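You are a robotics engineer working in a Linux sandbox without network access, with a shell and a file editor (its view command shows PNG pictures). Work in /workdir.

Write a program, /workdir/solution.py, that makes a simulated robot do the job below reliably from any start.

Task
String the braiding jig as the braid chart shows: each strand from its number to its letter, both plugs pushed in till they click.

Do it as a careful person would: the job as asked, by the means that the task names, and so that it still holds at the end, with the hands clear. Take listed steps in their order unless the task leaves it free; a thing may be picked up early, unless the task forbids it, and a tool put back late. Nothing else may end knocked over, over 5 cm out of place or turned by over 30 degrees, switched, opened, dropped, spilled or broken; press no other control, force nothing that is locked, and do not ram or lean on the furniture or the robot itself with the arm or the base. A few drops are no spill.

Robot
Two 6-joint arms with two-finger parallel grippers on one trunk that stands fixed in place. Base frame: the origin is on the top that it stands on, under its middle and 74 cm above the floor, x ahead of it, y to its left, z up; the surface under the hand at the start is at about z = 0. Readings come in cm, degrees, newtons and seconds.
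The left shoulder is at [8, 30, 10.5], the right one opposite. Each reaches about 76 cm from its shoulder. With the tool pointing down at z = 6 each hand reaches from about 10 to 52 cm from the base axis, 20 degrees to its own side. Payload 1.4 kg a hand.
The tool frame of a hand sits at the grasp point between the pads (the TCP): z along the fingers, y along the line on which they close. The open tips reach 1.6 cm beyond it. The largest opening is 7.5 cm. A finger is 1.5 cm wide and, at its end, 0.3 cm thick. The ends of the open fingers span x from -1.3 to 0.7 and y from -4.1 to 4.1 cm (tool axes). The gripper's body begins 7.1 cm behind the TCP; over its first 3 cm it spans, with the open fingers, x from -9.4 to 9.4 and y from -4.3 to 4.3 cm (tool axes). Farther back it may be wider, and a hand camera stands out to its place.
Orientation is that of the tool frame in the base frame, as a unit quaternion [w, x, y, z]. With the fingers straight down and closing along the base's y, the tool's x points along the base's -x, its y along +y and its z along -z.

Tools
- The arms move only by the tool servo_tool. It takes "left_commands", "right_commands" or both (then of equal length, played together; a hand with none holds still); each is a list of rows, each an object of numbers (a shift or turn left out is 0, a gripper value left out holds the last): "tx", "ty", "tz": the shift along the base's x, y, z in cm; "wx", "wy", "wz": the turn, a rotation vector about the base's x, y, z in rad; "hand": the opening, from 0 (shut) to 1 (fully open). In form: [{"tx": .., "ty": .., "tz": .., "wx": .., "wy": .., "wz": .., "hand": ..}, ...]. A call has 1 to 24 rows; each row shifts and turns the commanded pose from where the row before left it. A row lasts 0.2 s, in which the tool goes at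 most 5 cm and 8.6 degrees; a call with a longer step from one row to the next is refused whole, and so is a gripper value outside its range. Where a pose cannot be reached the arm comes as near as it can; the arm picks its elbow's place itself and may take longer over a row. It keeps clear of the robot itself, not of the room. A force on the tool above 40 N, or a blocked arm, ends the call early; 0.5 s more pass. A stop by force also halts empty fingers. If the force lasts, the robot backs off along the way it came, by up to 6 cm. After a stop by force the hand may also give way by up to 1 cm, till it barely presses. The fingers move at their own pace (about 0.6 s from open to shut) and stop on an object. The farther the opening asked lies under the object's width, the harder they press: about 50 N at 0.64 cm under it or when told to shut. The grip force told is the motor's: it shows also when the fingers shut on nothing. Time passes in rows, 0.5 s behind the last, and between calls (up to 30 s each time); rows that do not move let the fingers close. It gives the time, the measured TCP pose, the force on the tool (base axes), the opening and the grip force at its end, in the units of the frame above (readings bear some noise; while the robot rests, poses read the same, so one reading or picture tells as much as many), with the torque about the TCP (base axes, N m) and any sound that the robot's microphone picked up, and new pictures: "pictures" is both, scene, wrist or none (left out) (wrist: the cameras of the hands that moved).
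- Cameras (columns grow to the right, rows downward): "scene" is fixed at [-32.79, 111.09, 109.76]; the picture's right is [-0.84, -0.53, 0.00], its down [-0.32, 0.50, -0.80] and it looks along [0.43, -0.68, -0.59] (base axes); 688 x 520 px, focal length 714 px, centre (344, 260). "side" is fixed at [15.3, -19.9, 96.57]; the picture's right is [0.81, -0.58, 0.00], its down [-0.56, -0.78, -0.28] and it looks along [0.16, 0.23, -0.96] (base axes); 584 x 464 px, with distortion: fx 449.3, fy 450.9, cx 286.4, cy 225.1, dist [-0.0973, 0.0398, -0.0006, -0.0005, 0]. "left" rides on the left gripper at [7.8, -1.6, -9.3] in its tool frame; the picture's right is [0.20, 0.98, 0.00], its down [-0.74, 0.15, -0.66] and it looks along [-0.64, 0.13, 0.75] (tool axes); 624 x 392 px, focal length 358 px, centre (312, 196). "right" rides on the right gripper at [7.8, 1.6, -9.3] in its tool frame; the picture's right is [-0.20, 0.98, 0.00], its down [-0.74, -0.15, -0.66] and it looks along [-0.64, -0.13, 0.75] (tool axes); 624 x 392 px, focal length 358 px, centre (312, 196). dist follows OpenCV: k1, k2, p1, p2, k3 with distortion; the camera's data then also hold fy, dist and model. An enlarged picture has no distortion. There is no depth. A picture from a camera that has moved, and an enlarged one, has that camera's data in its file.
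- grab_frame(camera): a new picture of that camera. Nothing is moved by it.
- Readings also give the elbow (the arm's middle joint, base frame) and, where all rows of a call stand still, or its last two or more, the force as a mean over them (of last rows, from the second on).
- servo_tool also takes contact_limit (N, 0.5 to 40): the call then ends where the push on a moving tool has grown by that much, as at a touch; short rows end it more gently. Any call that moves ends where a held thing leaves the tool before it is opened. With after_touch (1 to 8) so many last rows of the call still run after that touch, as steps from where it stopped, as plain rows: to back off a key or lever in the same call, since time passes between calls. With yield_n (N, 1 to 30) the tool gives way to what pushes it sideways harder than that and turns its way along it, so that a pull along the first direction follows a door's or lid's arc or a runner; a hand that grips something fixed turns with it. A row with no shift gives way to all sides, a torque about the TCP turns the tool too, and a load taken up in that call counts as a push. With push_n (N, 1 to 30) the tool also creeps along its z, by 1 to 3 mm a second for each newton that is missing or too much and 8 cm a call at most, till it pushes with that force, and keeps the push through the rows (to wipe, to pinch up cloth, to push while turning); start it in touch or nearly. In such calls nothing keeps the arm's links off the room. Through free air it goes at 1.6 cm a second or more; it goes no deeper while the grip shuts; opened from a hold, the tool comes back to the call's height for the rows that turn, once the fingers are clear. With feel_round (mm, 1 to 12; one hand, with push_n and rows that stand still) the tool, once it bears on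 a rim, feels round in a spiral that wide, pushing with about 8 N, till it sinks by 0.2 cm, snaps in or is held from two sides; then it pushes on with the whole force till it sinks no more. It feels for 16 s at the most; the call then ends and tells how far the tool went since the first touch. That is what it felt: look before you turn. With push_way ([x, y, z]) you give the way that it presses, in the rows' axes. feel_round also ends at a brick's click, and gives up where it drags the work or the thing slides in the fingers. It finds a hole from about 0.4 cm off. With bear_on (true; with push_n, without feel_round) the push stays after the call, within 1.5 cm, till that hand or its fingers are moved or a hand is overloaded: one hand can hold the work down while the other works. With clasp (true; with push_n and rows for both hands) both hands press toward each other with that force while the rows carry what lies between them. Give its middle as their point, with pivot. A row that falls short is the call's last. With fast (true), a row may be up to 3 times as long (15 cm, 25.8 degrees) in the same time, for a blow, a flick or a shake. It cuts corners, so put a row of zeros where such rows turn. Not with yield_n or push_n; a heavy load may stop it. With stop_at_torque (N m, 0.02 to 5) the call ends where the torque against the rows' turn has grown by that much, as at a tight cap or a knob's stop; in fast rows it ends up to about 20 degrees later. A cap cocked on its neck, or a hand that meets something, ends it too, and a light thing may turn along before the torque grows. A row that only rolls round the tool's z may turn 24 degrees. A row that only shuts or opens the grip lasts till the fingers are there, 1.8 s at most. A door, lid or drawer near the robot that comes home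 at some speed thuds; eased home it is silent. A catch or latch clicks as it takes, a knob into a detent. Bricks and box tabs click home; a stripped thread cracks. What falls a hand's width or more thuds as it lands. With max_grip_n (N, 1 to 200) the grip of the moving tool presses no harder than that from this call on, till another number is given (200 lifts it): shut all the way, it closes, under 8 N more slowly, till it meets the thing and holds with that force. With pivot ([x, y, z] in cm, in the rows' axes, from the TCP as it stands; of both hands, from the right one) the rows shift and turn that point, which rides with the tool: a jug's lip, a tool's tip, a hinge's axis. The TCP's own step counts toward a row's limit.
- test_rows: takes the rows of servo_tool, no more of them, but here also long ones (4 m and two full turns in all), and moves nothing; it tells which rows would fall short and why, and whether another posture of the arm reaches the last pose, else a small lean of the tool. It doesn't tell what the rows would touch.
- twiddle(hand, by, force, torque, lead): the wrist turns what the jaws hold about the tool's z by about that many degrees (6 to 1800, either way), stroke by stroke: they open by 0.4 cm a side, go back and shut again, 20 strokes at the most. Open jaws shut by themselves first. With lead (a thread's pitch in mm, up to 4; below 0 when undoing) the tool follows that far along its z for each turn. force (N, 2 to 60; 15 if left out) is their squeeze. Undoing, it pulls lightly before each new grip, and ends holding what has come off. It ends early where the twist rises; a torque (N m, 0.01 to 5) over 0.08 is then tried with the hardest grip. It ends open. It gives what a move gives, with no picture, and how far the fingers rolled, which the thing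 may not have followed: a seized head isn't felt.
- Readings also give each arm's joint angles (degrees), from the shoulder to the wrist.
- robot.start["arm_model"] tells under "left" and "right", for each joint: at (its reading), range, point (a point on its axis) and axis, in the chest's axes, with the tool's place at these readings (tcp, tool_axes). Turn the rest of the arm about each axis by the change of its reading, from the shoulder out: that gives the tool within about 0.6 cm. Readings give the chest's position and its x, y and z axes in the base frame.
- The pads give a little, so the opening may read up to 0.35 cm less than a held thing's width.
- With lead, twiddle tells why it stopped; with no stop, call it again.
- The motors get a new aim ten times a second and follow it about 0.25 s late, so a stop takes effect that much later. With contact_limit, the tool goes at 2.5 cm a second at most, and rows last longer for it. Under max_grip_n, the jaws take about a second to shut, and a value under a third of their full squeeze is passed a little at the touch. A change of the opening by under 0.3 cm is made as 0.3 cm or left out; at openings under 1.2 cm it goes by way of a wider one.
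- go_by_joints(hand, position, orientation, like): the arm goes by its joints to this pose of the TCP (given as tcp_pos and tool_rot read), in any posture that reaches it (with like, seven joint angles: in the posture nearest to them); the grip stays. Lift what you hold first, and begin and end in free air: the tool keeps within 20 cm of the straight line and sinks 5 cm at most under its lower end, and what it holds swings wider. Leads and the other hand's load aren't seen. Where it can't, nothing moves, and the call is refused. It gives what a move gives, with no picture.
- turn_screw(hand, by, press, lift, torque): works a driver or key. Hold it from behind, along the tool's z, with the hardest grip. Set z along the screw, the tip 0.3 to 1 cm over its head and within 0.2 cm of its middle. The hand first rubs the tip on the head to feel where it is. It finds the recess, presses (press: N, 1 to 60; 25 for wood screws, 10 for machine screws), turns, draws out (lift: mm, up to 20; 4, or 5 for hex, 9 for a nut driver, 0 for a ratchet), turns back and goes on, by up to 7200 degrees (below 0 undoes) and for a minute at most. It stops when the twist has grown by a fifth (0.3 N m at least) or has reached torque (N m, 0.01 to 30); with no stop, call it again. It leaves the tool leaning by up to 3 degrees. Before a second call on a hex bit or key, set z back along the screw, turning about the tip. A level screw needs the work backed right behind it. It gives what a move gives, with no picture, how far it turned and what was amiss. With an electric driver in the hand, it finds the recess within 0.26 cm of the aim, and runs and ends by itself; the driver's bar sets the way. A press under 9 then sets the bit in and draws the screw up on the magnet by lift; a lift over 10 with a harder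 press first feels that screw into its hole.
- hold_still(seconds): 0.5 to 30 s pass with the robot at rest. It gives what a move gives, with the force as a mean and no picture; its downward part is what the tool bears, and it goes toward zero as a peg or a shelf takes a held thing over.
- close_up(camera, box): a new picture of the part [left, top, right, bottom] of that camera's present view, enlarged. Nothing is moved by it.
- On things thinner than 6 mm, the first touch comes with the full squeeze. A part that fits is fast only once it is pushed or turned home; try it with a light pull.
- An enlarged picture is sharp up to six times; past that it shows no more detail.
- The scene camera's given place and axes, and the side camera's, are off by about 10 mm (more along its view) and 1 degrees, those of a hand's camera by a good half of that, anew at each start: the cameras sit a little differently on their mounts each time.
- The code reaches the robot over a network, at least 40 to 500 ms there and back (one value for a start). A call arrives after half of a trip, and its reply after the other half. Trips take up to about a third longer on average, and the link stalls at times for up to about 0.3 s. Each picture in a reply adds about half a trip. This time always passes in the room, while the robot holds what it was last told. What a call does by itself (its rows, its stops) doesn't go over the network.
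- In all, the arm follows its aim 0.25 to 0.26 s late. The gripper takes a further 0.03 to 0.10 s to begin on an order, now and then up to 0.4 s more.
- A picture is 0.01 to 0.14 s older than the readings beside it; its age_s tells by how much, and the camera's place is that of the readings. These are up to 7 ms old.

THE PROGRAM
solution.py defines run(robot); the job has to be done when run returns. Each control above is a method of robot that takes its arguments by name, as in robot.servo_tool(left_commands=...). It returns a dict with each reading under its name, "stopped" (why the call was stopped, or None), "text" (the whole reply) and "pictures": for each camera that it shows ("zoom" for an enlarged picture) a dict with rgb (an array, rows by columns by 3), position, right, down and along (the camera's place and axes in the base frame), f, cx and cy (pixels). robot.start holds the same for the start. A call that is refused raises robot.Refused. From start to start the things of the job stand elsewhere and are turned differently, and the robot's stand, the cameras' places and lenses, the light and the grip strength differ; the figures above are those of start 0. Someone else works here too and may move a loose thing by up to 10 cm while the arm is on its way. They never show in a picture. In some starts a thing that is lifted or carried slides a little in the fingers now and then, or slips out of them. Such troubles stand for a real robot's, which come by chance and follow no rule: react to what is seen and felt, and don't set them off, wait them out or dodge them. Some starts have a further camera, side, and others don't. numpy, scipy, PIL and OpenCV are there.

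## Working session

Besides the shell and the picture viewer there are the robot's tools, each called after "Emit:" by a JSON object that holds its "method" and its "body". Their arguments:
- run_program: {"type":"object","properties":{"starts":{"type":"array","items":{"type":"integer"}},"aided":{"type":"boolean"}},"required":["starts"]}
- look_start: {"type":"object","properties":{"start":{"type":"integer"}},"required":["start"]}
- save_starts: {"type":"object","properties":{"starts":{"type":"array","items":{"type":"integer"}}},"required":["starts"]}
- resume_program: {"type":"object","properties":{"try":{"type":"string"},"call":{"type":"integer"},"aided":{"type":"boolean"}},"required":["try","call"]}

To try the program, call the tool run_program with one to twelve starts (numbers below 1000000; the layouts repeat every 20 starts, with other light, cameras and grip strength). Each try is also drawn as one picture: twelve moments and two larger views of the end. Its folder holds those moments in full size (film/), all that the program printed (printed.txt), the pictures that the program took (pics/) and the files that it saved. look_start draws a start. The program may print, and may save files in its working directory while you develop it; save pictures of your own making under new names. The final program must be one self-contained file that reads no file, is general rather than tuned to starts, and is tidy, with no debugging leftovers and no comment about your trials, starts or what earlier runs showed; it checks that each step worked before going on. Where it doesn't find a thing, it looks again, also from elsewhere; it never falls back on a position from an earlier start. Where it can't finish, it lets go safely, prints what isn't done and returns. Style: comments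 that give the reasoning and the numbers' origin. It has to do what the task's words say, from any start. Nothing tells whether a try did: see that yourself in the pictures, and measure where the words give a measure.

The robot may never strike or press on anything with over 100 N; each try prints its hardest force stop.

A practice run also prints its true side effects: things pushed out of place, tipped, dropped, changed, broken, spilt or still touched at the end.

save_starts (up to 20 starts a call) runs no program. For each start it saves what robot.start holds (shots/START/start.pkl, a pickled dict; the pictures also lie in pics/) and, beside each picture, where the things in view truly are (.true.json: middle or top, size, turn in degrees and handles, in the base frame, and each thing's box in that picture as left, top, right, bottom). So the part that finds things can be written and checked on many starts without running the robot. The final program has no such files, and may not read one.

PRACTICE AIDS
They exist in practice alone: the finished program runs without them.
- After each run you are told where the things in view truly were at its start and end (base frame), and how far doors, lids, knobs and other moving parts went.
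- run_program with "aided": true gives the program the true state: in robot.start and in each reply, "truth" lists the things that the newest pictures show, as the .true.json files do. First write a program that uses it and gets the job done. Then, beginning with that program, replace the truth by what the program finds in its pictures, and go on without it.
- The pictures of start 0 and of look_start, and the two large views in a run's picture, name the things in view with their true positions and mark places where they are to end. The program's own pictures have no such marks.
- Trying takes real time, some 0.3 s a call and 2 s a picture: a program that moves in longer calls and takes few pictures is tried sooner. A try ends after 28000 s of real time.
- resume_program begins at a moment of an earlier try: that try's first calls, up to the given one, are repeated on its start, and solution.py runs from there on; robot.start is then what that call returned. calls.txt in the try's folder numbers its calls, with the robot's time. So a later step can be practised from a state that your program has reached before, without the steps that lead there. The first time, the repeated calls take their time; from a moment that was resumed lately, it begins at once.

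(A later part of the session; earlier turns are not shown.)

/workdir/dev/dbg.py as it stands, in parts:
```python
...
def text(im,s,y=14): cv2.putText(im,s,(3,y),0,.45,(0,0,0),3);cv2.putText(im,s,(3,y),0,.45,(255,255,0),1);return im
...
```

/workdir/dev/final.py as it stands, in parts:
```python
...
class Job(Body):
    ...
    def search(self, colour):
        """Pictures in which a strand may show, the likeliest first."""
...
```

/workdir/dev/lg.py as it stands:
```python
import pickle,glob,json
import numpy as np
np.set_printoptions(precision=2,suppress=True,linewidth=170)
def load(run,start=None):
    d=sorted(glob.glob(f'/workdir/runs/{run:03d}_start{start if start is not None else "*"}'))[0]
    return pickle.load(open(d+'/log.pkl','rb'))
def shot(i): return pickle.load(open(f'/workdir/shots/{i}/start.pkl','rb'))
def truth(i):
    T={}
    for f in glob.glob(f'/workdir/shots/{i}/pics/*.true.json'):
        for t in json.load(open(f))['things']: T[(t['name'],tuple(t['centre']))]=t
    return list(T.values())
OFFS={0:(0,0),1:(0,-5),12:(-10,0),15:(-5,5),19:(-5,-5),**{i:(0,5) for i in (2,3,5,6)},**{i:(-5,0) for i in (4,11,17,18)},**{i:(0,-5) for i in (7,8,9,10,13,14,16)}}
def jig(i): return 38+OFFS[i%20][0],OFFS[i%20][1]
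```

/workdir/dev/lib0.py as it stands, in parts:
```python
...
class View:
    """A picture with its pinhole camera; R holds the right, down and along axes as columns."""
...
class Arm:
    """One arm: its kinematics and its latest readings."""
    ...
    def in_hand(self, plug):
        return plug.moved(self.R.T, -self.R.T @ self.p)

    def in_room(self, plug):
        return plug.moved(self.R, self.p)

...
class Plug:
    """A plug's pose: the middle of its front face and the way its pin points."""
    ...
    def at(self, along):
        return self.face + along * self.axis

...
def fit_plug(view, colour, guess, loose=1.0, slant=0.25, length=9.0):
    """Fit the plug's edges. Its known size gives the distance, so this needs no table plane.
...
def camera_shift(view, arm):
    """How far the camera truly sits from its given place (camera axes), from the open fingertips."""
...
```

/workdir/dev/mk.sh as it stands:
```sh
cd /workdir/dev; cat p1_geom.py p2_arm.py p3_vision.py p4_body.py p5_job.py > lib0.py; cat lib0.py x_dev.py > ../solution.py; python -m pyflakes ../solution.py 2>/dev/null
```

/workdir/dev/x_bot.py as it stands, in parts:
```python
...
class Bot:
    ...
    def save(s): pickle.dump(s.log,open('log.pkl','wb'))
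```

View /workdir/tmp/m.png

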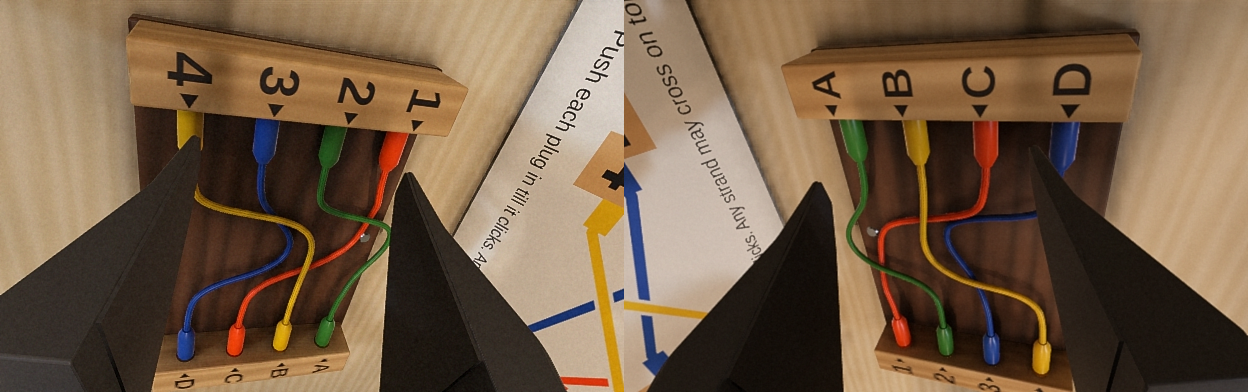

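View /workdir/runs/042_start5212/film.png

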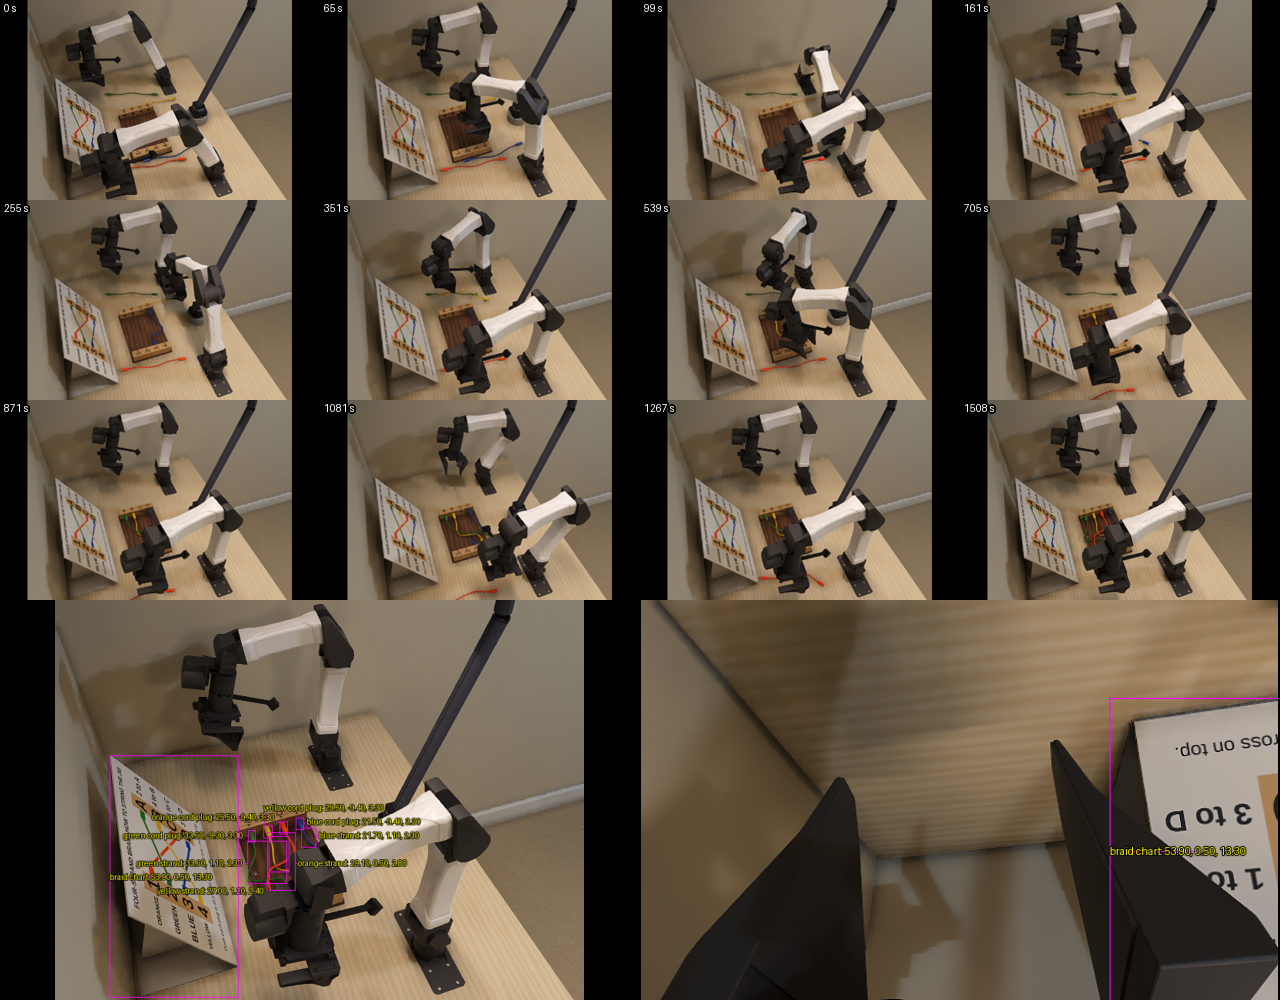

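```bash
cd /workdir/runs/042_start5212; ls pics/*.png | wc -l; python - <<'E'
import itertools
C=[l.split() for l in open('calls.txt')]
out=[]
for k,g in itertools.groupby(C,key=lambda c:c[3]=='test_rows'):
    g=list(g)
    if k and len(g)>6: out.append(f'T{len(g)}@{g[0][1]}')
print(' '.join(out))
print('closeups',' '.join(c[1].split('.')[0] for c in C if c[3]=='close_up'))
E
```

```text
182
T11@71.8 T9@239.3 T29@253.6 T33@278.2 T43@301.6 T25@326.1 T9@635.7 T9@650.5 T7@728.5 T22@739.9 T20@756.2 T8@1201.4 T9@1401.5 T33@1414.7
closeups 96 99 104 128 199 202 207 220 385 387 392 420 462 464 470 483 514 517 600 602 608 713 715 722 766 769 812 814 819 846 889 891 897 921 923 929 960 962 968 996 998 1005 1039 1042 1184 1187 1222 1225 1279 1281 1288 1302 1337 1340 1346 1374 1446 1448 1455 1467
```

```bash
cd /workdir/dev; cp final.py final_v042.py; cp p4_body.py p4_body.v042; cp p5_job.py p5_job.v042; sh mk.sh; cd ../runs/042_start5212; python - <<'E'
import glob,json,re,os
C=[l.split() for l in open('calls.txt')]
P=sorted(glob.glob('pics/*.png'),key=lambda f:int(re.search(r'(\d+)_',os.path.basename(f))[1]))
j=json.load(open(P[100][:-4]+'.json')); print(j)
print(' '.join(os.path.basename(p)[:-4].replace('_left','l').replace('_right','r').replace('_zoom','z') for p in P[60:]))
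print(C[500],C[600],C[700])
E
```

```text
{'position': [26.55, -25.3, 11.61], 'right': [0.5366, 0.842, 0.0549], 'down': [0.4411, -0.3355, 0.8324], 'along': [0.7193, -0.4225, -0.5515], 'f': 988.0, 'cx': 347.9, 'cy': 346.5, 'age_s': 0.099}
370l 382l 387z 389z 395l 395r 396l 396r 397r 397l 399l 399r 400l 400r 405l 413r 421l 426z 428z 432z 436r 436l 437l 437r 438l 438r 439l 439r 440r 440l 452l 464l 469l 470l 492l 496z 498z 502z 515r 540r 562z 564z 584r 588z 590z 593z 601r 604z 605r 617l 622l 626z 628z 632z 636l 641l 646z 648z 652z 657r 657l 661l 665z 667z 672z 676l 676r 680l 684z 686z 690z 694r 694l 695r 695l 702l 708z 710z 727r 727l 729r 729l 735l 740l 741l 760l 769r 775l 779z 781z 787l 800r 806z 808z 828r 835l 839z 841z 845z 848l 851z 852l 863l 867l 872z 874z 878z 885l 888z 889l 899r 912r 947r 953r 957z 959z 963z 966r 969z 970r 982l 984r
['501', '760.7', 's', 'test_rows'] ['601', '935.8', 's', 'servo_tool'] ['701', '1144.8', 's', 'servo_tool']
```

Emit:
{"method": "run_program", "body": {"starts": [5212]}}

```text
start 5212: the program ran to its end; ended at 896 s after 537 calls; force stops 0; side effects: none; picture: runs/043_start5212/film.png
truly, at the start (base frame, cm): orange strand middle [28.2, 18.1, 0.4]; orange cord plug middle [15.7, 19.7, 0.7], turned -102.0 degrees; orange cord plug middle [40.8, 16.4, 0.7], turned -93.0 degrees; green strand middle [25.8, -27.1, 0.4]; green cord plug middle [14.2, -22.3, 0.7], turned -109.0 degrees; green cord plug middle [37.9, -30.7, 0.7], turned -109.0 degrees; blue strand middle [18.0, 15.8, 0.4]; blue cord plug middle [5.5, 14.8, 0.6], turned -87.0 degrees; blue cord plug middle [30.6, 15.2, 0.6], turned -92.0 degrees; yellow strand middle [19.6, -16.9, 0.4]; yellow cord plug middle [7.0, -16.2, 0.7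], turned -91.0 degrees; yellow cord plug middle [32.2, -16.5, 0.7], turned -91.0 degrees; round bead middle [20.5, 50.5, 0.9], turned 29.0 degrees; braid chart middle [53.9, 0.5, 13.3], turned -90.0 degrees; bead leaflet middle [53.9, 61.5, 13.3], turned -90.0 degrees
truly, at the end (base frame, cm): orange strand middle [31.0, -0.2, 2.5]; orange cord plug middle [33.5, 10.3, 3.3], turned 179.0 degrees; orange cord plug middle [25.5, -9.4, 3.3], turned -180.0 degrees; green strand middle [33.6, 1.0, 2.5]; green cord plug middle [33.5, -9.4, 3.3], turned 0.0 degrees; green cord plug middle [29.5, 10.3, 3.2], turned 0.0 degrees; blue strand middle [21.8, 1.1, 2.3]; blue cord plug middle [21.5, -9.4, 3.3], turned 0.0 degrees; blue cord plug middle [25.5, 10.4, 3.3], turned 0.0 degrees; yellow strand middle [27.0, 1.1, 2.4]; yellow cord plug middle [29.5, -9.4, 3.3], turned 0.0 degrees; yellow cord plug middle [21.5, 10.4, 3.2], turned 0.0 degrees; round bead middle [20.5, 50.5, 0.9], turned 29.0 degrees; bead leaflet middle [53.9, 61.5, 13.3], turned -90.0 degrees; braid chart middle [53.9, 0.5, 13.3], turned -90.0 degrees
All eight plugs have clicked into the sockets that the chart shows.
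seated 8 {'blue': 2, 'yellow': 3, 'orange': 2, 'green': 3}
```

```bash
cd /workdir/dev; cp final_v042.py ../solution.py; cat > mm.py <<'E'
import sys,json
from PIL import Image, ImageDraw
d=sys.argv[1]; cols=int(sys.argv[2]); sc=float(sys.argv[3]); names=sys.argv[4:]
W,H=int(624*sc),int(392*sc); m=Image.new('RGB',(W*cols,H*((len(names)+cols-1)//cols)))
for i,n in enumerate(names):
    f=f"/workdir/runs/{d}/pics/{int(n[:-1]):03d}_"+{'l':'left','r':'right','z':'zoom'}[n[-1]]
    im=Image.open(f+'.png').convert('RGB').resize((W,H)); j=json.load(open(f+'.json'))
    ImageDraw.Draw(im).text((2,2),n+' '+str([round(x) for x in j['position']]),fill=(0,255,255)); m.paste(im,(i%cols*W,i//cols*H))
m.save('/workdir/tmp/m.png')
E
python mm.py 042_start5212 5 0.48 452l 464l 469l 470l 492l 496z 498z 502z 515r 617l 622l 626z 628z 632z 636l 641l 646z 648z 652z 657l 661l 665z 667z 672z 680l 684z 686z 690z 702l 708z
```

```text
(no output)
```

View /workdir/tmp/m.png

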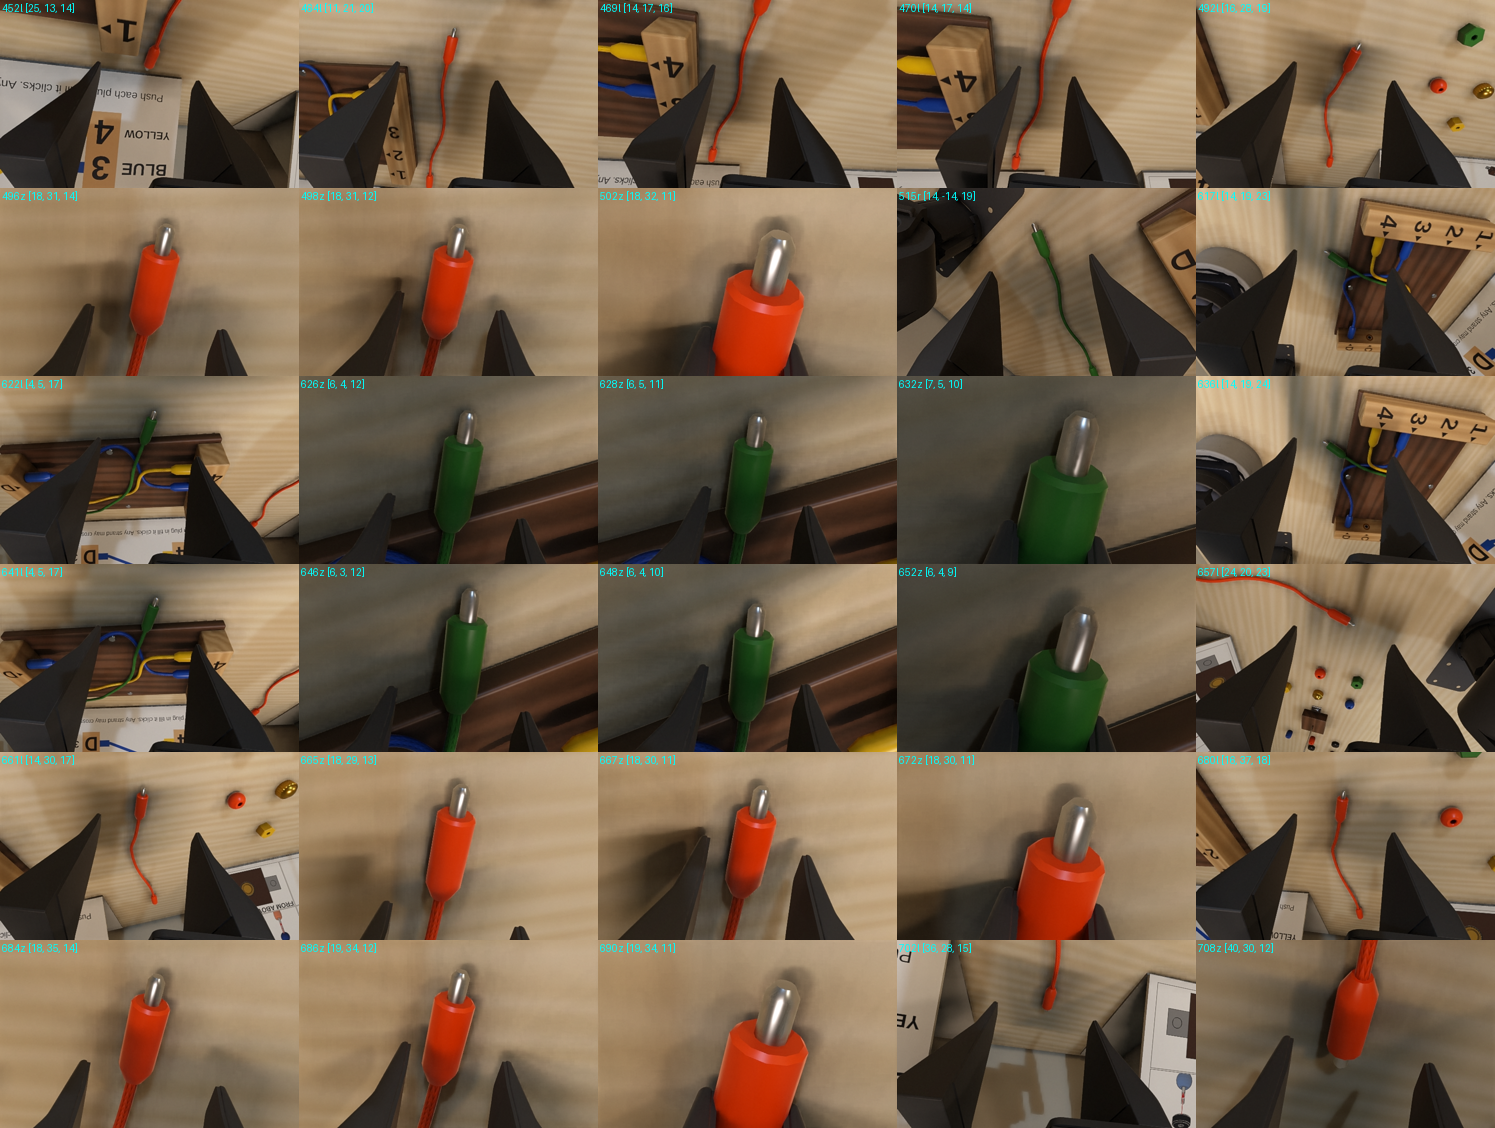

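```bash
cd /workdir/dev; grep -E 'held|==|touch|hover 1.8' ../runs/043_start5212/notes.txt | sed 's/  */ /g' | cut -c1-110 | grep -A4 'left' | grep -v '^--' | tail -40; grep -n 'def camera_shift' -A42 p3_vision.py
```

```text
[28] == blue 22 left True 0 18 0 [-23.28 14.13 0.71] -174 2.4 
[42] == blue 33 right True 0 10 0 [-24.64 14.8 0.65] -177 4.2 
[48] == blue -33 right True 0 0 0 [-21.38 13.72 0.54] -180 3.2 
[52] hover 1.8 1.0 [ 1.89 -0.06 2.78] [1. 0. 0.] [ 6.4 13.1 0.39]
[53] touch [1.57 0.23 1.18] [1. 0. 0.] [0.02 0.23 1.18] [-0.3 -1.7 0.4]
[80] == blue 17 left True 0 0 0 [-15.54 6.33 2.51] 119 3.8 
[88] == blue 14 left True 0 0 0 [-19.34 12.27 0.51] 139 2.3 
[93] == blue -16 left True 0 0 0 [-19.21 12.32 0.59] 138 2.3 
[97] hover 1.8 1.0 [1.59 0.1 2.76] [1. 0. 0.01] [ 8.53 11.7 0.95]
[98] touch [ 1.37 -0.02 1.21] [ 1. -0.01 0.01] [-0.18 -0.01 1.2 ] [-0.3 -0.2 -0.4]
[100] held 0.95 [1.49 0.07 1.17] [1. 0.02 0. ] 1.49 1.16
[106] held 1.0 [1.51 0.07 1.16] [1. 0.02 0.01] 1.52 1.15
[124] == yellow 38 left True 0 -18 0 [-24.33 -15.63 0.62] 174 3.7 
[150] == yellow 131 right False 15 0 0 [ 5.55 -17.89 0.32] 5 0.6 
[184] == yellow 154 right True -12 0 8.5 [-13.57 -17.52 0.65] 166 1.2 
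[229] == yellow 256 right False 0 0 4 [ 1.07 -16.82 0.65] 0 -0.1 
[255] == yellow 135 right False 0 0 4 [ 1.09 -17.11 0.65] 0 0.1 
[309] == yellow 19 left True 0 0 0 [-14.72 5.87 0.32] 166 2.1 
[314] == yellow 19 left True 0 0 0 [-14.31 6.48 0.32] 159 1.7 
[318] hover 1.8 0.99 [1.52 0.14 3.11] [1. 0.01 0.04] [13.08 6.02 1.02]
[319] touch [ 1.37 -0.14 1.06] [ 1. -0.01 0.06] [-0.17 -0.12 0.97] [-0.6 -0.3 4.7]
[321] held 0.98 [1.59 0.02 0.85] [1. 0.02 0.04] 1.59 0.79
[327] held 0.99 [1.61 0.07 0.89] [1. 0.02 0.04] 1.61 0.83
[338] == orange 13 left True 0 -10 0 [-12.89 19.22 0.64] 169 1.4 
[342] == orange 13 left True 0 -10 0 [-12.84 19.25 0.54] 169 1.7 
[346] hover 1.8 0.99 [1.51 0.06 2.78] [ 1. -0. -0.] [14.59 18.86 0.82]
[347] touch [1.58 0.12 1.34] [ 1. 0.01 -0. ] [0.03 0.11 1.35] [0.3 0. 0.6]
[348] touch [1.6 0.09 1.35] [ 1. 0. -0.] [0.05 0.08 1.35] [0.3 0.2 2.1]
[350] held 0.98 [1.86 0.02 1.12] [1. 0.01 0.01] 1.86 1.11
[507] == green 21 left True 0 0 0 [-12.97 4.31 0.32] 168 1.0 
[512] == green 23 left True 0 0 0 [-12.49 5.06 0.32] 159 0.8 
[516] hover 1.8 1.0 [ 1.56 -0.09 2.93] [0.99 0.01 0.12] [14.77 4.67 1.07]
[517] touch [1.49 0.01 1.04] [ 0.99 -0. 0.12] [-0.05 0.01 0.85] [-0.2 -0.9 1.9]
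[519] held 1.0 [1.52 0.02 0.97] [0.99 0.02 0.13] 1.54 0.77
[525] held 0.99 [1.53 0.02 0.98] [0.99 0.01 0.13] 1.54 0.78
363:def camera_shift(view, arm):
364-    """How far the camera truly sits from its given place (camera axes), from the open fingertips."""
365-    tips = fingertips(arm.width) @ arm.R.T + arm.p
366-    red = view.rgb[..., 0].copy()
367-    for colour in COLOURS:   # a dark strand behind a finger must not pass for a part of it
368-        red[cv2.dilate(colour_mask(view.rgb, colour).astype(np.uint8), np.ones((3, 3))) > 0] = 200
369-    red = cv2.GaussianBlur(red.astype(np.float32), (0, 0), 0.8)
370-    pixels = []
371-    for u, v in view.project(tips).astype(int):
372-        if not view.inside(np.array([u, v]), 70):
373-            return None
374-        window = red[v - 70:v + 90, u - 70:u + 70]
375-        dark = window < (np.percentile(window, 4) + np.median(window[:60])) / 2
376-        count, labels = cv2.connectedComponents(dark.astype(np.uint8), connectivity=4)
377-        if not dark[-20:].any():
378-            return None
379-        rows, columns = np.nonzero(labels == 1 + np.bincount(labels[-20:].ravel(), minlength=count)[1:].argmax())
380-        end = rows <= rows.min() + 5
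381-        pixels.append((columns[end].mean() + u - 70, rows[end].mean() + v - 73))
382-    fit = least_squares(lambda x: (view.project(tips - view.R @ x) - pixels).ravel(), np.zeros(3))
383-    return fit.x if np.abs(fit.fun).max() < 1.5 and np.linalg.norm(fit.x) < 2.2 else None
384-
385-
386-# ---------------------------------------------------------------- the chart and the heap
387-
388-CHART_CENTRE = np.array([26.0, 0.0, 13.3])   # from the table under the jig's middle
389-CHART_UP = np.array([0.58, 0.0, 0.81])       # it leans back by 36 degrees
390-
391-
392-def read_chart(view, centre):
393-    """{colour: (number's place, letter's place)}, each 0..3, or None if the picture does not tell.
394-
395-    Each strand is a straight line of its colour from the numbers (left, 1 on top) to the letters (A on top).
396-    """
397-    across, up = np.meshgrid(np.arange(-22, 22, 0.1), np.arange(-22, 22, 0.1))
398-    face = view.sample(view.rgb, centre + across[..., None] * [0, 1, 0] + up[..., None] * CHART_UP)
399-    masks = [ndimage.binary_opening(colour_mask(face, colour), np.ones((2, 2))) for colour in COLOURS]
400-    # The camera's 6 degrees of error shift the chart by up to 7 cm, so the window moves onto the lines.
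401-    x, y, ends = 0.0, 0.0, []
402-    for _ in range(3):
403-        window = (np.abs(across - x) < 15) & (np.abs(up - y) < 13)
404-        coloured = window & np.any(masks, 0)
405-        if not coloured.any():
```

```bash
cd /workdir/dev; cat > t_5212.py <<'E'
from dbg import *
import glob,json,re,os
from PIL import Image
np.set_printoptions(precision=2,suppress=True,linewidth=200,legacy='1.25')
L=pickle.load(open('/workdir/runs/043_start5212/log.pkl','rb'))
a=Arm(L[0][3],'left'); v0=View(L[0][3]['pictures']['left'])
Rm=a.R.T@v0.R; pm=a.R.T@(v0.pos-a.p); print(pm)
D='/workdir/runs/042_start5212/pics/'
def load(f):
    j=json.load(open(f[:-4]+'.json')); j['rgb']=np.array(Image.open(f).convert('RGB')); v=View(j)
    a.R=v.R@Rm.T; a.p=v.pos-a.R@pm; return v
S=[]
for f in sorted(glob.glob(D+'*_left.png')):
    v=load(f); a.width=7.49; s=camera_shift(v,a)
    if s is not None: S.append((int(os.path.basename(f)[:3]),s))
print(len(S)); 
for n,s in S: print(n,s,end=' | ')
print()
for n,c in ((502,'orange'),(632,'green'),(652,'green'),(672,'orange'),(690,'orange'),(432,'yellow'),(845,'green')):
    sh=np.median([s for k,s in S if k<n],0)
    v=load(D+f'{n}_zoom.png'); v.pos=v.pos+v.R@sh
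    guess=Plug(np.array([1.55,0,1.1]),np.array([1.,0,0]))
    plug,share=fit_plug(v,c,a.in_room(guess),loose=0.7,length=0.8); h=a.in_hand(plug); jut=h.face[0]/h.axis[0]
    print(n,c,sh,round(share,2),h.face,h.axis,round(jut,2),round(h.at(-jut)[2],2),a.p)
E
python t_5212.py
```

```text
[ 7.73 -1.58 -9.31]
3
382 [ 0.52 -0.14  1.28] | 400 [ 0.09  0.08 -0.15] | 440 [ 0.09  0.07 -0.05] | 
502 orange [ 0.09  0.07 -0.05] 0.99 [1.89 0.04 1.09] [1.   0.01 0.01] 1.89 1.07 [26.27 31.3   1.68]
632 green [ 0.09  0.07 -0.05] 1.0 [1.84 0.06 1.49] [0.99 0.02 0.14] 1.86 1.22 [16.16  4.52  2.68]
652 green [ 0.09  0.07 -0.05] 0.99 [1.74 0.05 1.19] [0.99 0.02 0.11] 1.75 0.99 [15.96  4.28  2.37]
672 orange [ 0.09  0.07 -0.05] 0.99 [1.66 0.05 1.27] [1.   0.02 0.04] 1.66 1.2 [26.   31.14  1.81]
690 orange [ 0.09  0.07 -0.05] 0.98 [2.04 0.07 1.16] [1.   0.04 0.01] 2.04 1.13 [26.65 31.97  1.87]
432 yellow [ 0.31 -0.03  0.56] 0.0 [1.31 0.05 1.38] [0.99 0.03 0.1 ] 1.32 1.24 [16.48 19.09  2.18]
845 green [ 0.09  0.07 -0.05] 0.98 [1.95 0.06 0.95] [0.99 0.03 0.11] 1.96 0.74 [14.82  1.42  2.41]
```

```bash
cd /workdir; md5sum solution.py dev/final_v042.py; wc -l solution.py; ls dev | head -80; ls runs | tail -30
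```

```text
b0b53cf98823f0437d5f50b92664c0d2  solution.py
b0b53cf98823f0437d5f50b92664c0d2  dev/final_v042.py
1475 solution.py
base0.py
cover.py
cover2.py
cover3.py
dbg.py
e1.py
e10.py
e11.py
e12.py
e13.py
e14.py
e15.py
e16.py
e17.py
e18.py
e19.py
e2.py
e3.py
e4.py
e5.py
e6.py
e7.py
e8.py
e9.py
ed.py
final.py
final_v031.py
final_v042.py
held.pkl
hover.pkl
kin.py
lg.py
lib0.py
lib_prev.py
mk.sh
mk_held.py
mk_hover.py
mk_rail.py
mkfinal.sh
mklib.sh
mm.py
mont.py
n.sh
old
p1_geom.py
p2_arm.py
p3_vision.py
p4_body.py
p4_body.v031
p4_body.v038
p4_body.v042
p5_job.py
p5_job.v028
p5_job.v031
p5_job.v038
p5_job.v042
pv.py
rail.pkl
rp.py
st.py
t_5212.py
t_ba.py
t_c.py
t_cam.py
t_chart.py
t_chart2.py
t_chart3.py
t_clear.py
t_clear2.py
t_col.py
t_cov.py
t_f.py
t_fing.py
t_fit.py
t_force.py
t_held.py
t_hover.py
t_k.py
t_lay.py
t_lean.py
039_start4412
039_start4415
039_start4417
040_start4503
040_start4505
040_start4509
040_start4512
040_start4515
040_start4518
041_start5200
041_start5201
041_start5202
041_start5203
041_start5204
041_start5205
041_start5206
041_start5207
041_start5208
041_start5209
042_start5210
042_start5211
042_start5212
042_start5213
042_start5214
042_start5215
042_start5216
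042_start5217
042_start5218
042_start5219
043_start5212
```

```bash
cd /workdir/dev; sed -n 300,480p p3_vision.py; cat t_5212.py
```

```text
        # Print has light wood all round it; a nook of the dark board between the rail and a plug has not.
        around = grey[box][ndimage.binary_dilation(halo) & ~halo]
        if depth > 0.5 and around.min() > 1.5 * np.percentile(grey[box][spot], 20):
            centres.append(np.tensordot(weight, grid[box]) / weight.sum())
            areas.append(weight.sum() / res ** 2)
    return np.array(centres).reshape(-1, 3), np.array(areas)


def find_rail(view, guess, slack):
    """The rail's pose from its marks, or None; the guess may be off by slack (cm).

    The marks repeat every 4 cm, so with a slack over half of that all four arrows must show. With
    a slack under 1.5 cm the guess keeps its turn, and one arrow is enough.
    """
    centres, areas = dark_marks(view, guess, slack)
    seen = centres[:, 0] + 1j * centres[:, 1]
    marks = guess.marks()
    model = marks[:, 0] + 1j * marks[:, 1]
    is_arrow, is_glyph = (areas > 0.1) & (areas < 0.42), (areas > 0.5) & (areas < 1.7)
    wrong_kind = ~np.vstack([np.tile(is_arrow, (4, 1)), np.tile(is_glyph, (4, 1))])
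    # Marks that must match, marks that must then fit closely, and how far the guess's turn may be off (rad).
    needed, fewest, turn = (1, 1, 0.004) if slack < 1.5 else (3, 3, 0.05) if slack <= 2 else (7, 5, 0.05)
    arrows, best = np.flatnonzero(is_arrow), None
    for i, j, (a, b) in itertools.product(arrows, arrows, itertools.permutations(range(4), 2)):
        # Suppose that spots i and j are the arrows a and b: as complex numbers, their ratio is scale and turn.
        zoom, shift = 1 if i == j else (seen[i] - seen[j]) / (model[a] - model[b]), seen[i] - model[a]
        if abs(zoom - 1) > min(0.1 * slack + 0.03, 0.35) or abs(shift.real) > slack or abs(shift.imag) > 1.5 * slack:
            continue
        distance = np.abs((seen[i] + zoom * (model - model[a]))[:, None] - seen) + 9 * wrong_kind
        hit = distance.min(1) < 0.35
        score = hit.sum() - distance.min(1)[hit].sum() / 2 - 0.3 * abs(shift) / slack
        if hit.sum() >= needed and (slack <= 2 or hit[:4].all()) and (best is None or score > best[0]):
            best = score, marks[hit], centres[distance.argmin(1)[hit]]
    if best is None:
        return None
    points, pixels = best[1], view.project(best[2] @ guess.R.T + guess.origin)

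    def rail_of(x):
        return Rail(guess.side, guess.origin + x[:3], rot(x[3:]) @ guess.R)

    def misses(x):
        rail = rail_of(x)
        return view.project(points @ rail.R.T + rail.origin) - pixels

    # Clean marks fit to about 0.1 px; one that a finger or a cord cuts into is dropped.
    while True:
        x = least_squares(lambda x: np.r_[misses(x).ravel() / 0.1, x[:3] / 3, x[3:] / turn], np.zeros(6), method="lm").x
        miss = np.linalg.norm(misses(x), axis=1)
        if miss.max() < 0.4:
            DEBUG.update(marks=len(points), miss=miss.max())  #DBG
            return rail_of(x)
        if len(points) <= fewest:
            return None
        points, pixels = np.delete(points, miss.argmax(), 0), np.delete(pixels, miss.argmax(), 0)


# ---------------------------------------------------------------- the hand's camera

def fingertips(width):
    """The two fingertips' front corners, as they show to the hand's camera (tool frame)."""
    return np.array([[0.62, y * (width / 2 + 0.15), 1.6] for y in (-1, 1)])


def camera_shift(view, arm):
    """How far the camera truly sits from its given place (camera axes), from the open fingertips."""
    tips = fingertips(arm.width) @ arm.R.T + arm.p
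    red = view.rgb[..., 0].copy()
    for colour in COLOURS:   # a dark strand behind a finger must not pass for a part of it
        red[cv2.dilate(colour_mask(view.rgb, colour).astype(np.uint8), np.ones((3, 3))) > 0] = 200
    red = cv2.GaussianBlur(red.astype(np.float32), (0, 0), 0.8)
    pixels = []
    for u, v in view.project(tips).astype(int):
        if not view.inside(np.array([u, v]), 70):
            return None
        window = red[v - 70:v + 90, u - 70:u + 70]
        dark = window < (np.percentile(window, 4) + np.median(window[:60])) / 2
        count, labels = cv2.connectedComponents(dark.astype(np.uint8), connectivity=4)
        if not dark[-20:].any():
            return None
        rows, columns = np.nonzero(labels == 1 + np.bincount(labels[-20:].ravel(), minlength=count)[1:].argmax())
        end = rows <= rows.min() + 5
        pixels.append((columns[end].mean() + u - 70, rows[end].mean() + v - 73))
    fit = least_squares(lambda x: (view.project(tips - view.R @ x) - pixels).ravel(), np.zeros(3))
    return fit.x if np.abs(fit.fun).max() < 1.5 and np.linalg.norm(fit.x) < 2.2 else None


# ---------------------------------------------------------------- the chart and the heap

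CHART_CENTRE = np.array([26.0, 0.0, 13.3])   # from the table under the jig's middle
CHART_UP = np.array([0.58, 0.0, 0.81])       # it leans back by 36 degrees


def read_chart(view, centre):
    """{colour: (number's place, letter's place)}, each 0..3, or None if the picture does not tell.

    Each strand is a straight line of its colour from the numbers (left, 1 on top) to the letters (A on top).
    """
    across, up = np.meshgrid(np.arange(-22, 22, 0.1), np.arange(-22, 22, 0.1))
    face = view.sample(view.rgb, centre + across[..., None] * [0, 1, 0] + up[..., None] * CHART_UP)
    masks = [ndimage.binary_opening(colour_mask(face, colour), np.ones((2, 2))) for colour in COLOURS]
    # The camera's 6 degrees of error shift the chart by up to 7 cm, so the window moves onto the lines.
    x, y, ends = 0.0, 0.0, []
    for _ in range(3):
        window = (np.abs(across - x) < 15) & (np.abs(up - y) < 13)
        coloured = window & np.any(masks, 0)
        if not coloured.any():
            return None
        x, y = across[coloured].mean(), up[coloured].mean()
    for mask in masks:
        points = np.column_stack([across[mask & window], up[mask & window]])
        if len(points) < 200:
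            return None
        dx, dy, x, y = cv2.fitLine(points.astype(np.float32), cv2.DIST_L1, 0, 0.01, 0.01).ravel()
        points = points[np.abs((points - [x, y]) @ [-dy, dx]) < 1.8]
        right, left = np.percentile(points[:, 0], [1, 99])
        ends.append([points[np.abs(points[:, 0] - end) < 0.6].mean(0) for end in (left, right)])
    places = []
    for column in np.swapaxes(ends, 0, 1):
        order = np.argsort(-column[:, 1])
        steps = np.diff(column[order], axis=0)
        # Four ends in an even column; else a line is hidden or cut off, or something else was taken for it.
        if np.abs(steps - steps.mean(0)).max() > 1.2 or steps[:, 1].mean() > -2.5:
            return None
        places.append(np.argsort(order).tolist())
    return dict(zip(COLOURS, zip(*places)))


def crossings(views):
    """The pairs (upper, lower) of strands that cross: the upper one shows between two pieces of the lower."""
    votes, gap = np.zeros((len(COLOURS),) * 2), np.ones((23, 23))   # px: twice a near cord's width
    for view in views:
        rows, columns = np.indices(view.rgb.shape[:2])
        near = np.linalg.norm(view.on_plane(np.dstack([columns, rows]), 0) - view.pos, axis=-1) < 35
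        masks = [ndimage.binary_opening(colour_mask(view.rgb, colour) & near, np.ones((2, 2))) for colour in COLOURS]
        for lower, mask in enumerate(masks):
            _, labels, stats, _ = cv2.connectedComponentsWithStats(mask.astype(np.uint8))
            pieces = np.where(stats[labels, cv2.CC_STAT_AREA] >= 40, labels, 0).astype(np.float32)
            between = cv2.dilate(pieces, gap) > cv2.erode(np.where(pieces > 0, pieces, np.float32(1e6)), gap)
            votes[:, lower] += [np.count_nonzero(between & upper) for upper in masks]
    return [(COLOURS[upper], COLOURS[lower]) for upper, lower in np.argwhere(votes > votes.T + 40)]
from dbg import *
import glob,json,re,os
from PIL import Image
np.set_printoptions(precision=2,suppress=True,linewidth=200,legacy='1.25')
L=pickle.load(open('/workdir/runs/043_start5212/log.pkl','rb'))
a=Arm(L[0][3],'left'); v0=View(L[0][3]['pictures']['left'])
Rm=a.R.T@v0.R; pm=a.R.T@(v0.pos-a.p); print(pm)
D='/workdir/runs/042_start5212/pics/'
def load(f):
    j=json.load(open(f[:-4]+'.json')); j['rgb']=np.array(Image.open(f).convert('RGB')); v=View(j)
    a.R=v.R@Rm.T; a.p=v.pos-a.R@pm; return v
S=[]
for f in sorted(glob.glob(D+'*_left.png')):
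    v=load(f); a.width=7.49; s=camera_shift(v,a)
    if s is not None: S.append((int(os.path.basename(f)[:3]),s))
print(len(S)); 
for n,s in S: print(n,s,end=' | ')
print()
for n,c in ((502,'orange'),(632,'green'),(652,'green'),(672,'orange'),(690,'orange'),(432,'yellow'),(845,'green')):
    sh=np.median([s for k,s in S if k<n],0)
    v=load(D+f'{n}_zoom.png'); v.pos=v.pos+v.R@sh
    guess=Plug(np.array([1.55,0,1.1]),np.array([1.,0,0]))
    plug,share=fit_plug(v,c,a.in_room(guess),loose=0.7,length=0.8); h=a.in_hand(plug); jut=h.face[0]/h.axis[0]
    print(n,c,sh,round(share,2),h.face,h.axis,round(jut,2),round(h.at(-jut)[2],2),a.p)
```

```bash
cd /workdir/dev; cat p4_body.py
```

```text
# ---------------------------------------------------------------- moving and looking

class Setback(Exception):
    """A step did not work. The job then lets go, looks afresh and tries again."""


TRAVEL_Z = 12.5   # the fingertips then pass 6 cm over the rails
CLEAR_X = 21.0    # from here on the hand can turn freely: 15 cm before the arms' bases
OPENING = 7.5
PARKED = (31, 33, 14, 0, 10, 0)   # out of the other hand's way, with the hand's long side along the wall


class Body:
    """The robot's two arms and their cameras."""

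    def __init__(self, robot):
        self.robot = robot
        self.arms = [Arm(robot.start, "left"), Arm(robot.start, "right")]
        self.shifts = {arm: [] for arm in self.arms}   # measurements of each camera's true place
        self.pictures, self.taken_at = {}, {}
        self.keep_pictures(robot.start)

    def other(self, arm):
        return self.arms[arm is self.arms[0]]

    def keep_pictures(self, reply):
        for arm in self.arms:
            if arm.name in reply.get("pictures", {}):
                self.pictures[arm], self.taken_at[arm] = reply["pictures"][arm.name], (arm.p, arm.R)
                shift = camera_shift(View(self.pictures[arm]), arm) if arm.width > 7 else None
                if shift is not None:
                    self.shifts[arm].append(shift)

    def view(self, arm, picture=None):
        """The hand's latest picture (or the one given), with the camera put in its true place."""
        view = View(picture or self.pictures[arm])
        if self.shifts[arm]:
            view.pos += view.R @ np.median(self.shifts[arm], axis=0)
        return view

    def enlarged(self, arm, point, half):
        """An enlarged picture of `half` cm either side of a point (tool frame)."""
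        view, (p, R) = self.view(arm), self.taken_at[arm]
        size = np.array(view.rgb.shape[1::-1])
        reach = min(half * view.f / np.linalg.norm(p + R @ point - view.pos) / size[0], 0.5) * size
        middle = np.clip(view.project(p + R @ point), reach, size - reach)
        box = [int(edge) for edge in np.r_[middle - reach, middle + reach]]
        return self.view(arm, self.robot.close_up(camera=arm.name, box=box)["pictures"]["zoom"])

    def servo(self, rows, look=False, **options):
        """Play rows ({arm: list}), 24 to a call."""
        count = len(next(iter(rows.values())))
        for first in range(0, count, 24):
            pictures = {"pictures": "wrist"} if look and first + 24 >= count else {}
            reply = self.robot.servo_tool(**{arm.name + "_commands": r[first:first + 24] for arm, r in rows.items()},
                                          **options, **pictures)
            for arm in self.arms:
                arm.read(reply)
            self.keep_pictures(reply)
            if reply["stopped"] or "out of reach" in reply["text"]:   # the command is set back to the tool
                for arm in rows:
                    arm.lead = np.zeros(6)
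                break
        return reply

    def follow(self, paths, step=3.0, hand=None, look=False):
        """Go along paths ({arm: path}) through free air, `step` cm a row."""
        count = max(rows_needed(path, step) for path in paths.values())
        grip = {} if hand is None else {"hand": hand}
        rows = {arm: [{**arm.take_up(path), **grip}, *rows_along(path, count), row()] for arm, path in paths.items()}
        reply = self.servo(rows, look)
        for arm, path in paths.items():
            note("  ", arm.name[0], "to", path(1.0)[0], "err", arm.p - path(1.0)[0], np.degrees(rotvec(arm.R @ path(1.0)[1].T)), level=2)  #DBG
            if reply["stopped"] or np.linalg.norm(arm.p - path(1.0)[0]) > 3:
                if "would meet" in reply["text"]:
                    self.edge_away(arm)
                raise Setback(f"the {arm.name} hand did not get there: {reply['stopped'] or 'out of reach'}")

    def allows(self, rows):
        """The robot's own word (it knows its body best) on whether it would play these rows ({arm: list})."""
        text = self.robot.test_rows(**{arm.name + "_commands": r for arm, r in rows.items()})["text"]
        note("test", text[:110])  #DBG
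        return "short" not in text

    def edge_away(self, arm):
        """Close to the trunk or the other arm only some ways are allowed: take one that leads 3 cm up."""
        for x, y in itertools.product((0, -1, 1), (arm.side, 0, -arm.side)):
            rows = {arm: [row((x, y, 1))] * 3}
            if self.allows(rows):
                note("NB edge", arm.name, x, y)  #DBG
                self.servo(rows, contact_limit=15)
                return

    def line(self, arm, p, R, **options):
        self.follow({arm: arm.line(p, R)}, **options)

    def swing(self, arm, p, R, **options):
        self.follow({arm: arm.swing(p, R)}, **options)

    def lower(self, arm, p, R, **grip):
        """Down to a pose in steps of about 2 mm, or till the fingertips touch."""
        path = arm.line(p, R)
        steps = int(np.clip(np.linalg.norm(p - arm.p) / 0.25, 2, 23))
        self.servo({arm: [{**arm.take_up(path), **grip}, *rows_along(path, steps)]}, contact_limit=6)

    @staticmethod
    def over(arm, p, R):
        """The pose for travel over a place."""
        p = np.maximum(p, [CLEAR_X, -np.inf, TRAVEL_Z])
        return p, arm.leaning(p, R)

    def rise(self, arm, drift=np.zeros(3)):
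        """Up to the height for travel: the first part along the fingers, which may stand round something."""
        if arm.p[2] < TRAVEL_Z - 4:
            p = arm.p - 3.5 * arm.R[:, 2]
            self.line(arm, p, arm.leaning(p, arm.R), step=1.2)
        p, R = self.over(arm, arm.p, arm.R)
        if np.linalg.norm(p - arm.p) > 2:
            self.line(arm, p + drift, R, step=2.0)

    def travel(self, arm, p, R, **options):
        """To a pose over the table; to one close to the robot's body from the front, and slowly."""
        close = p[0] < CLEAR_X - 2
        self.park(self.other(arm))
        if np.linalg.norm(p - arm.p) > 6 or np.linalg.norm(rotvec(R @ arm.R.T)) > 0.6:
            self.rise(arm)
            if close:
                self.swing(arm, *self.over(arm, p, R))
        self.swing(arm, p, R, step=1.0 if close else 3.0, **options)

    def reaches(self, arm, poses):
        """Whether a hand can go through these poses once the other is parked, and also with that 5 cm nearer."""
        def rows_to(arm, poses):
            path = arm.joint_path(*[arm.solve(*self.over(arm, *pose))[0] for pose in ((arm.p, arm.R), poses[0])])
            rows = rows_through([(arm.p, arm.R), *map(path, np.linspace(0, 1, 5)), *poses])
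            return [{**step, "hand": 1.0} for step in rows]   # open, the hand is at its widest

        other, then = self.other(arm), rows_to(arm, poses)
        p, R = other.mirrored(*PARKED)
        parkings = (rows_to(other, [(place, R)]) for place in (p - [4, 3 * other.side, 0], p))
        return all(self.allows({other: first + [row()] * len(then), arm: [row()] * len(first) + then})
                   for first in parkings)

    def park(self, arm):
        p, R = arm.mirrored(*PARKED)
        if np.linalg.norm(arm.p - p) > 2:
            self.rise(arm)
            self.swing(arm, p, R, hand=1.0)
```

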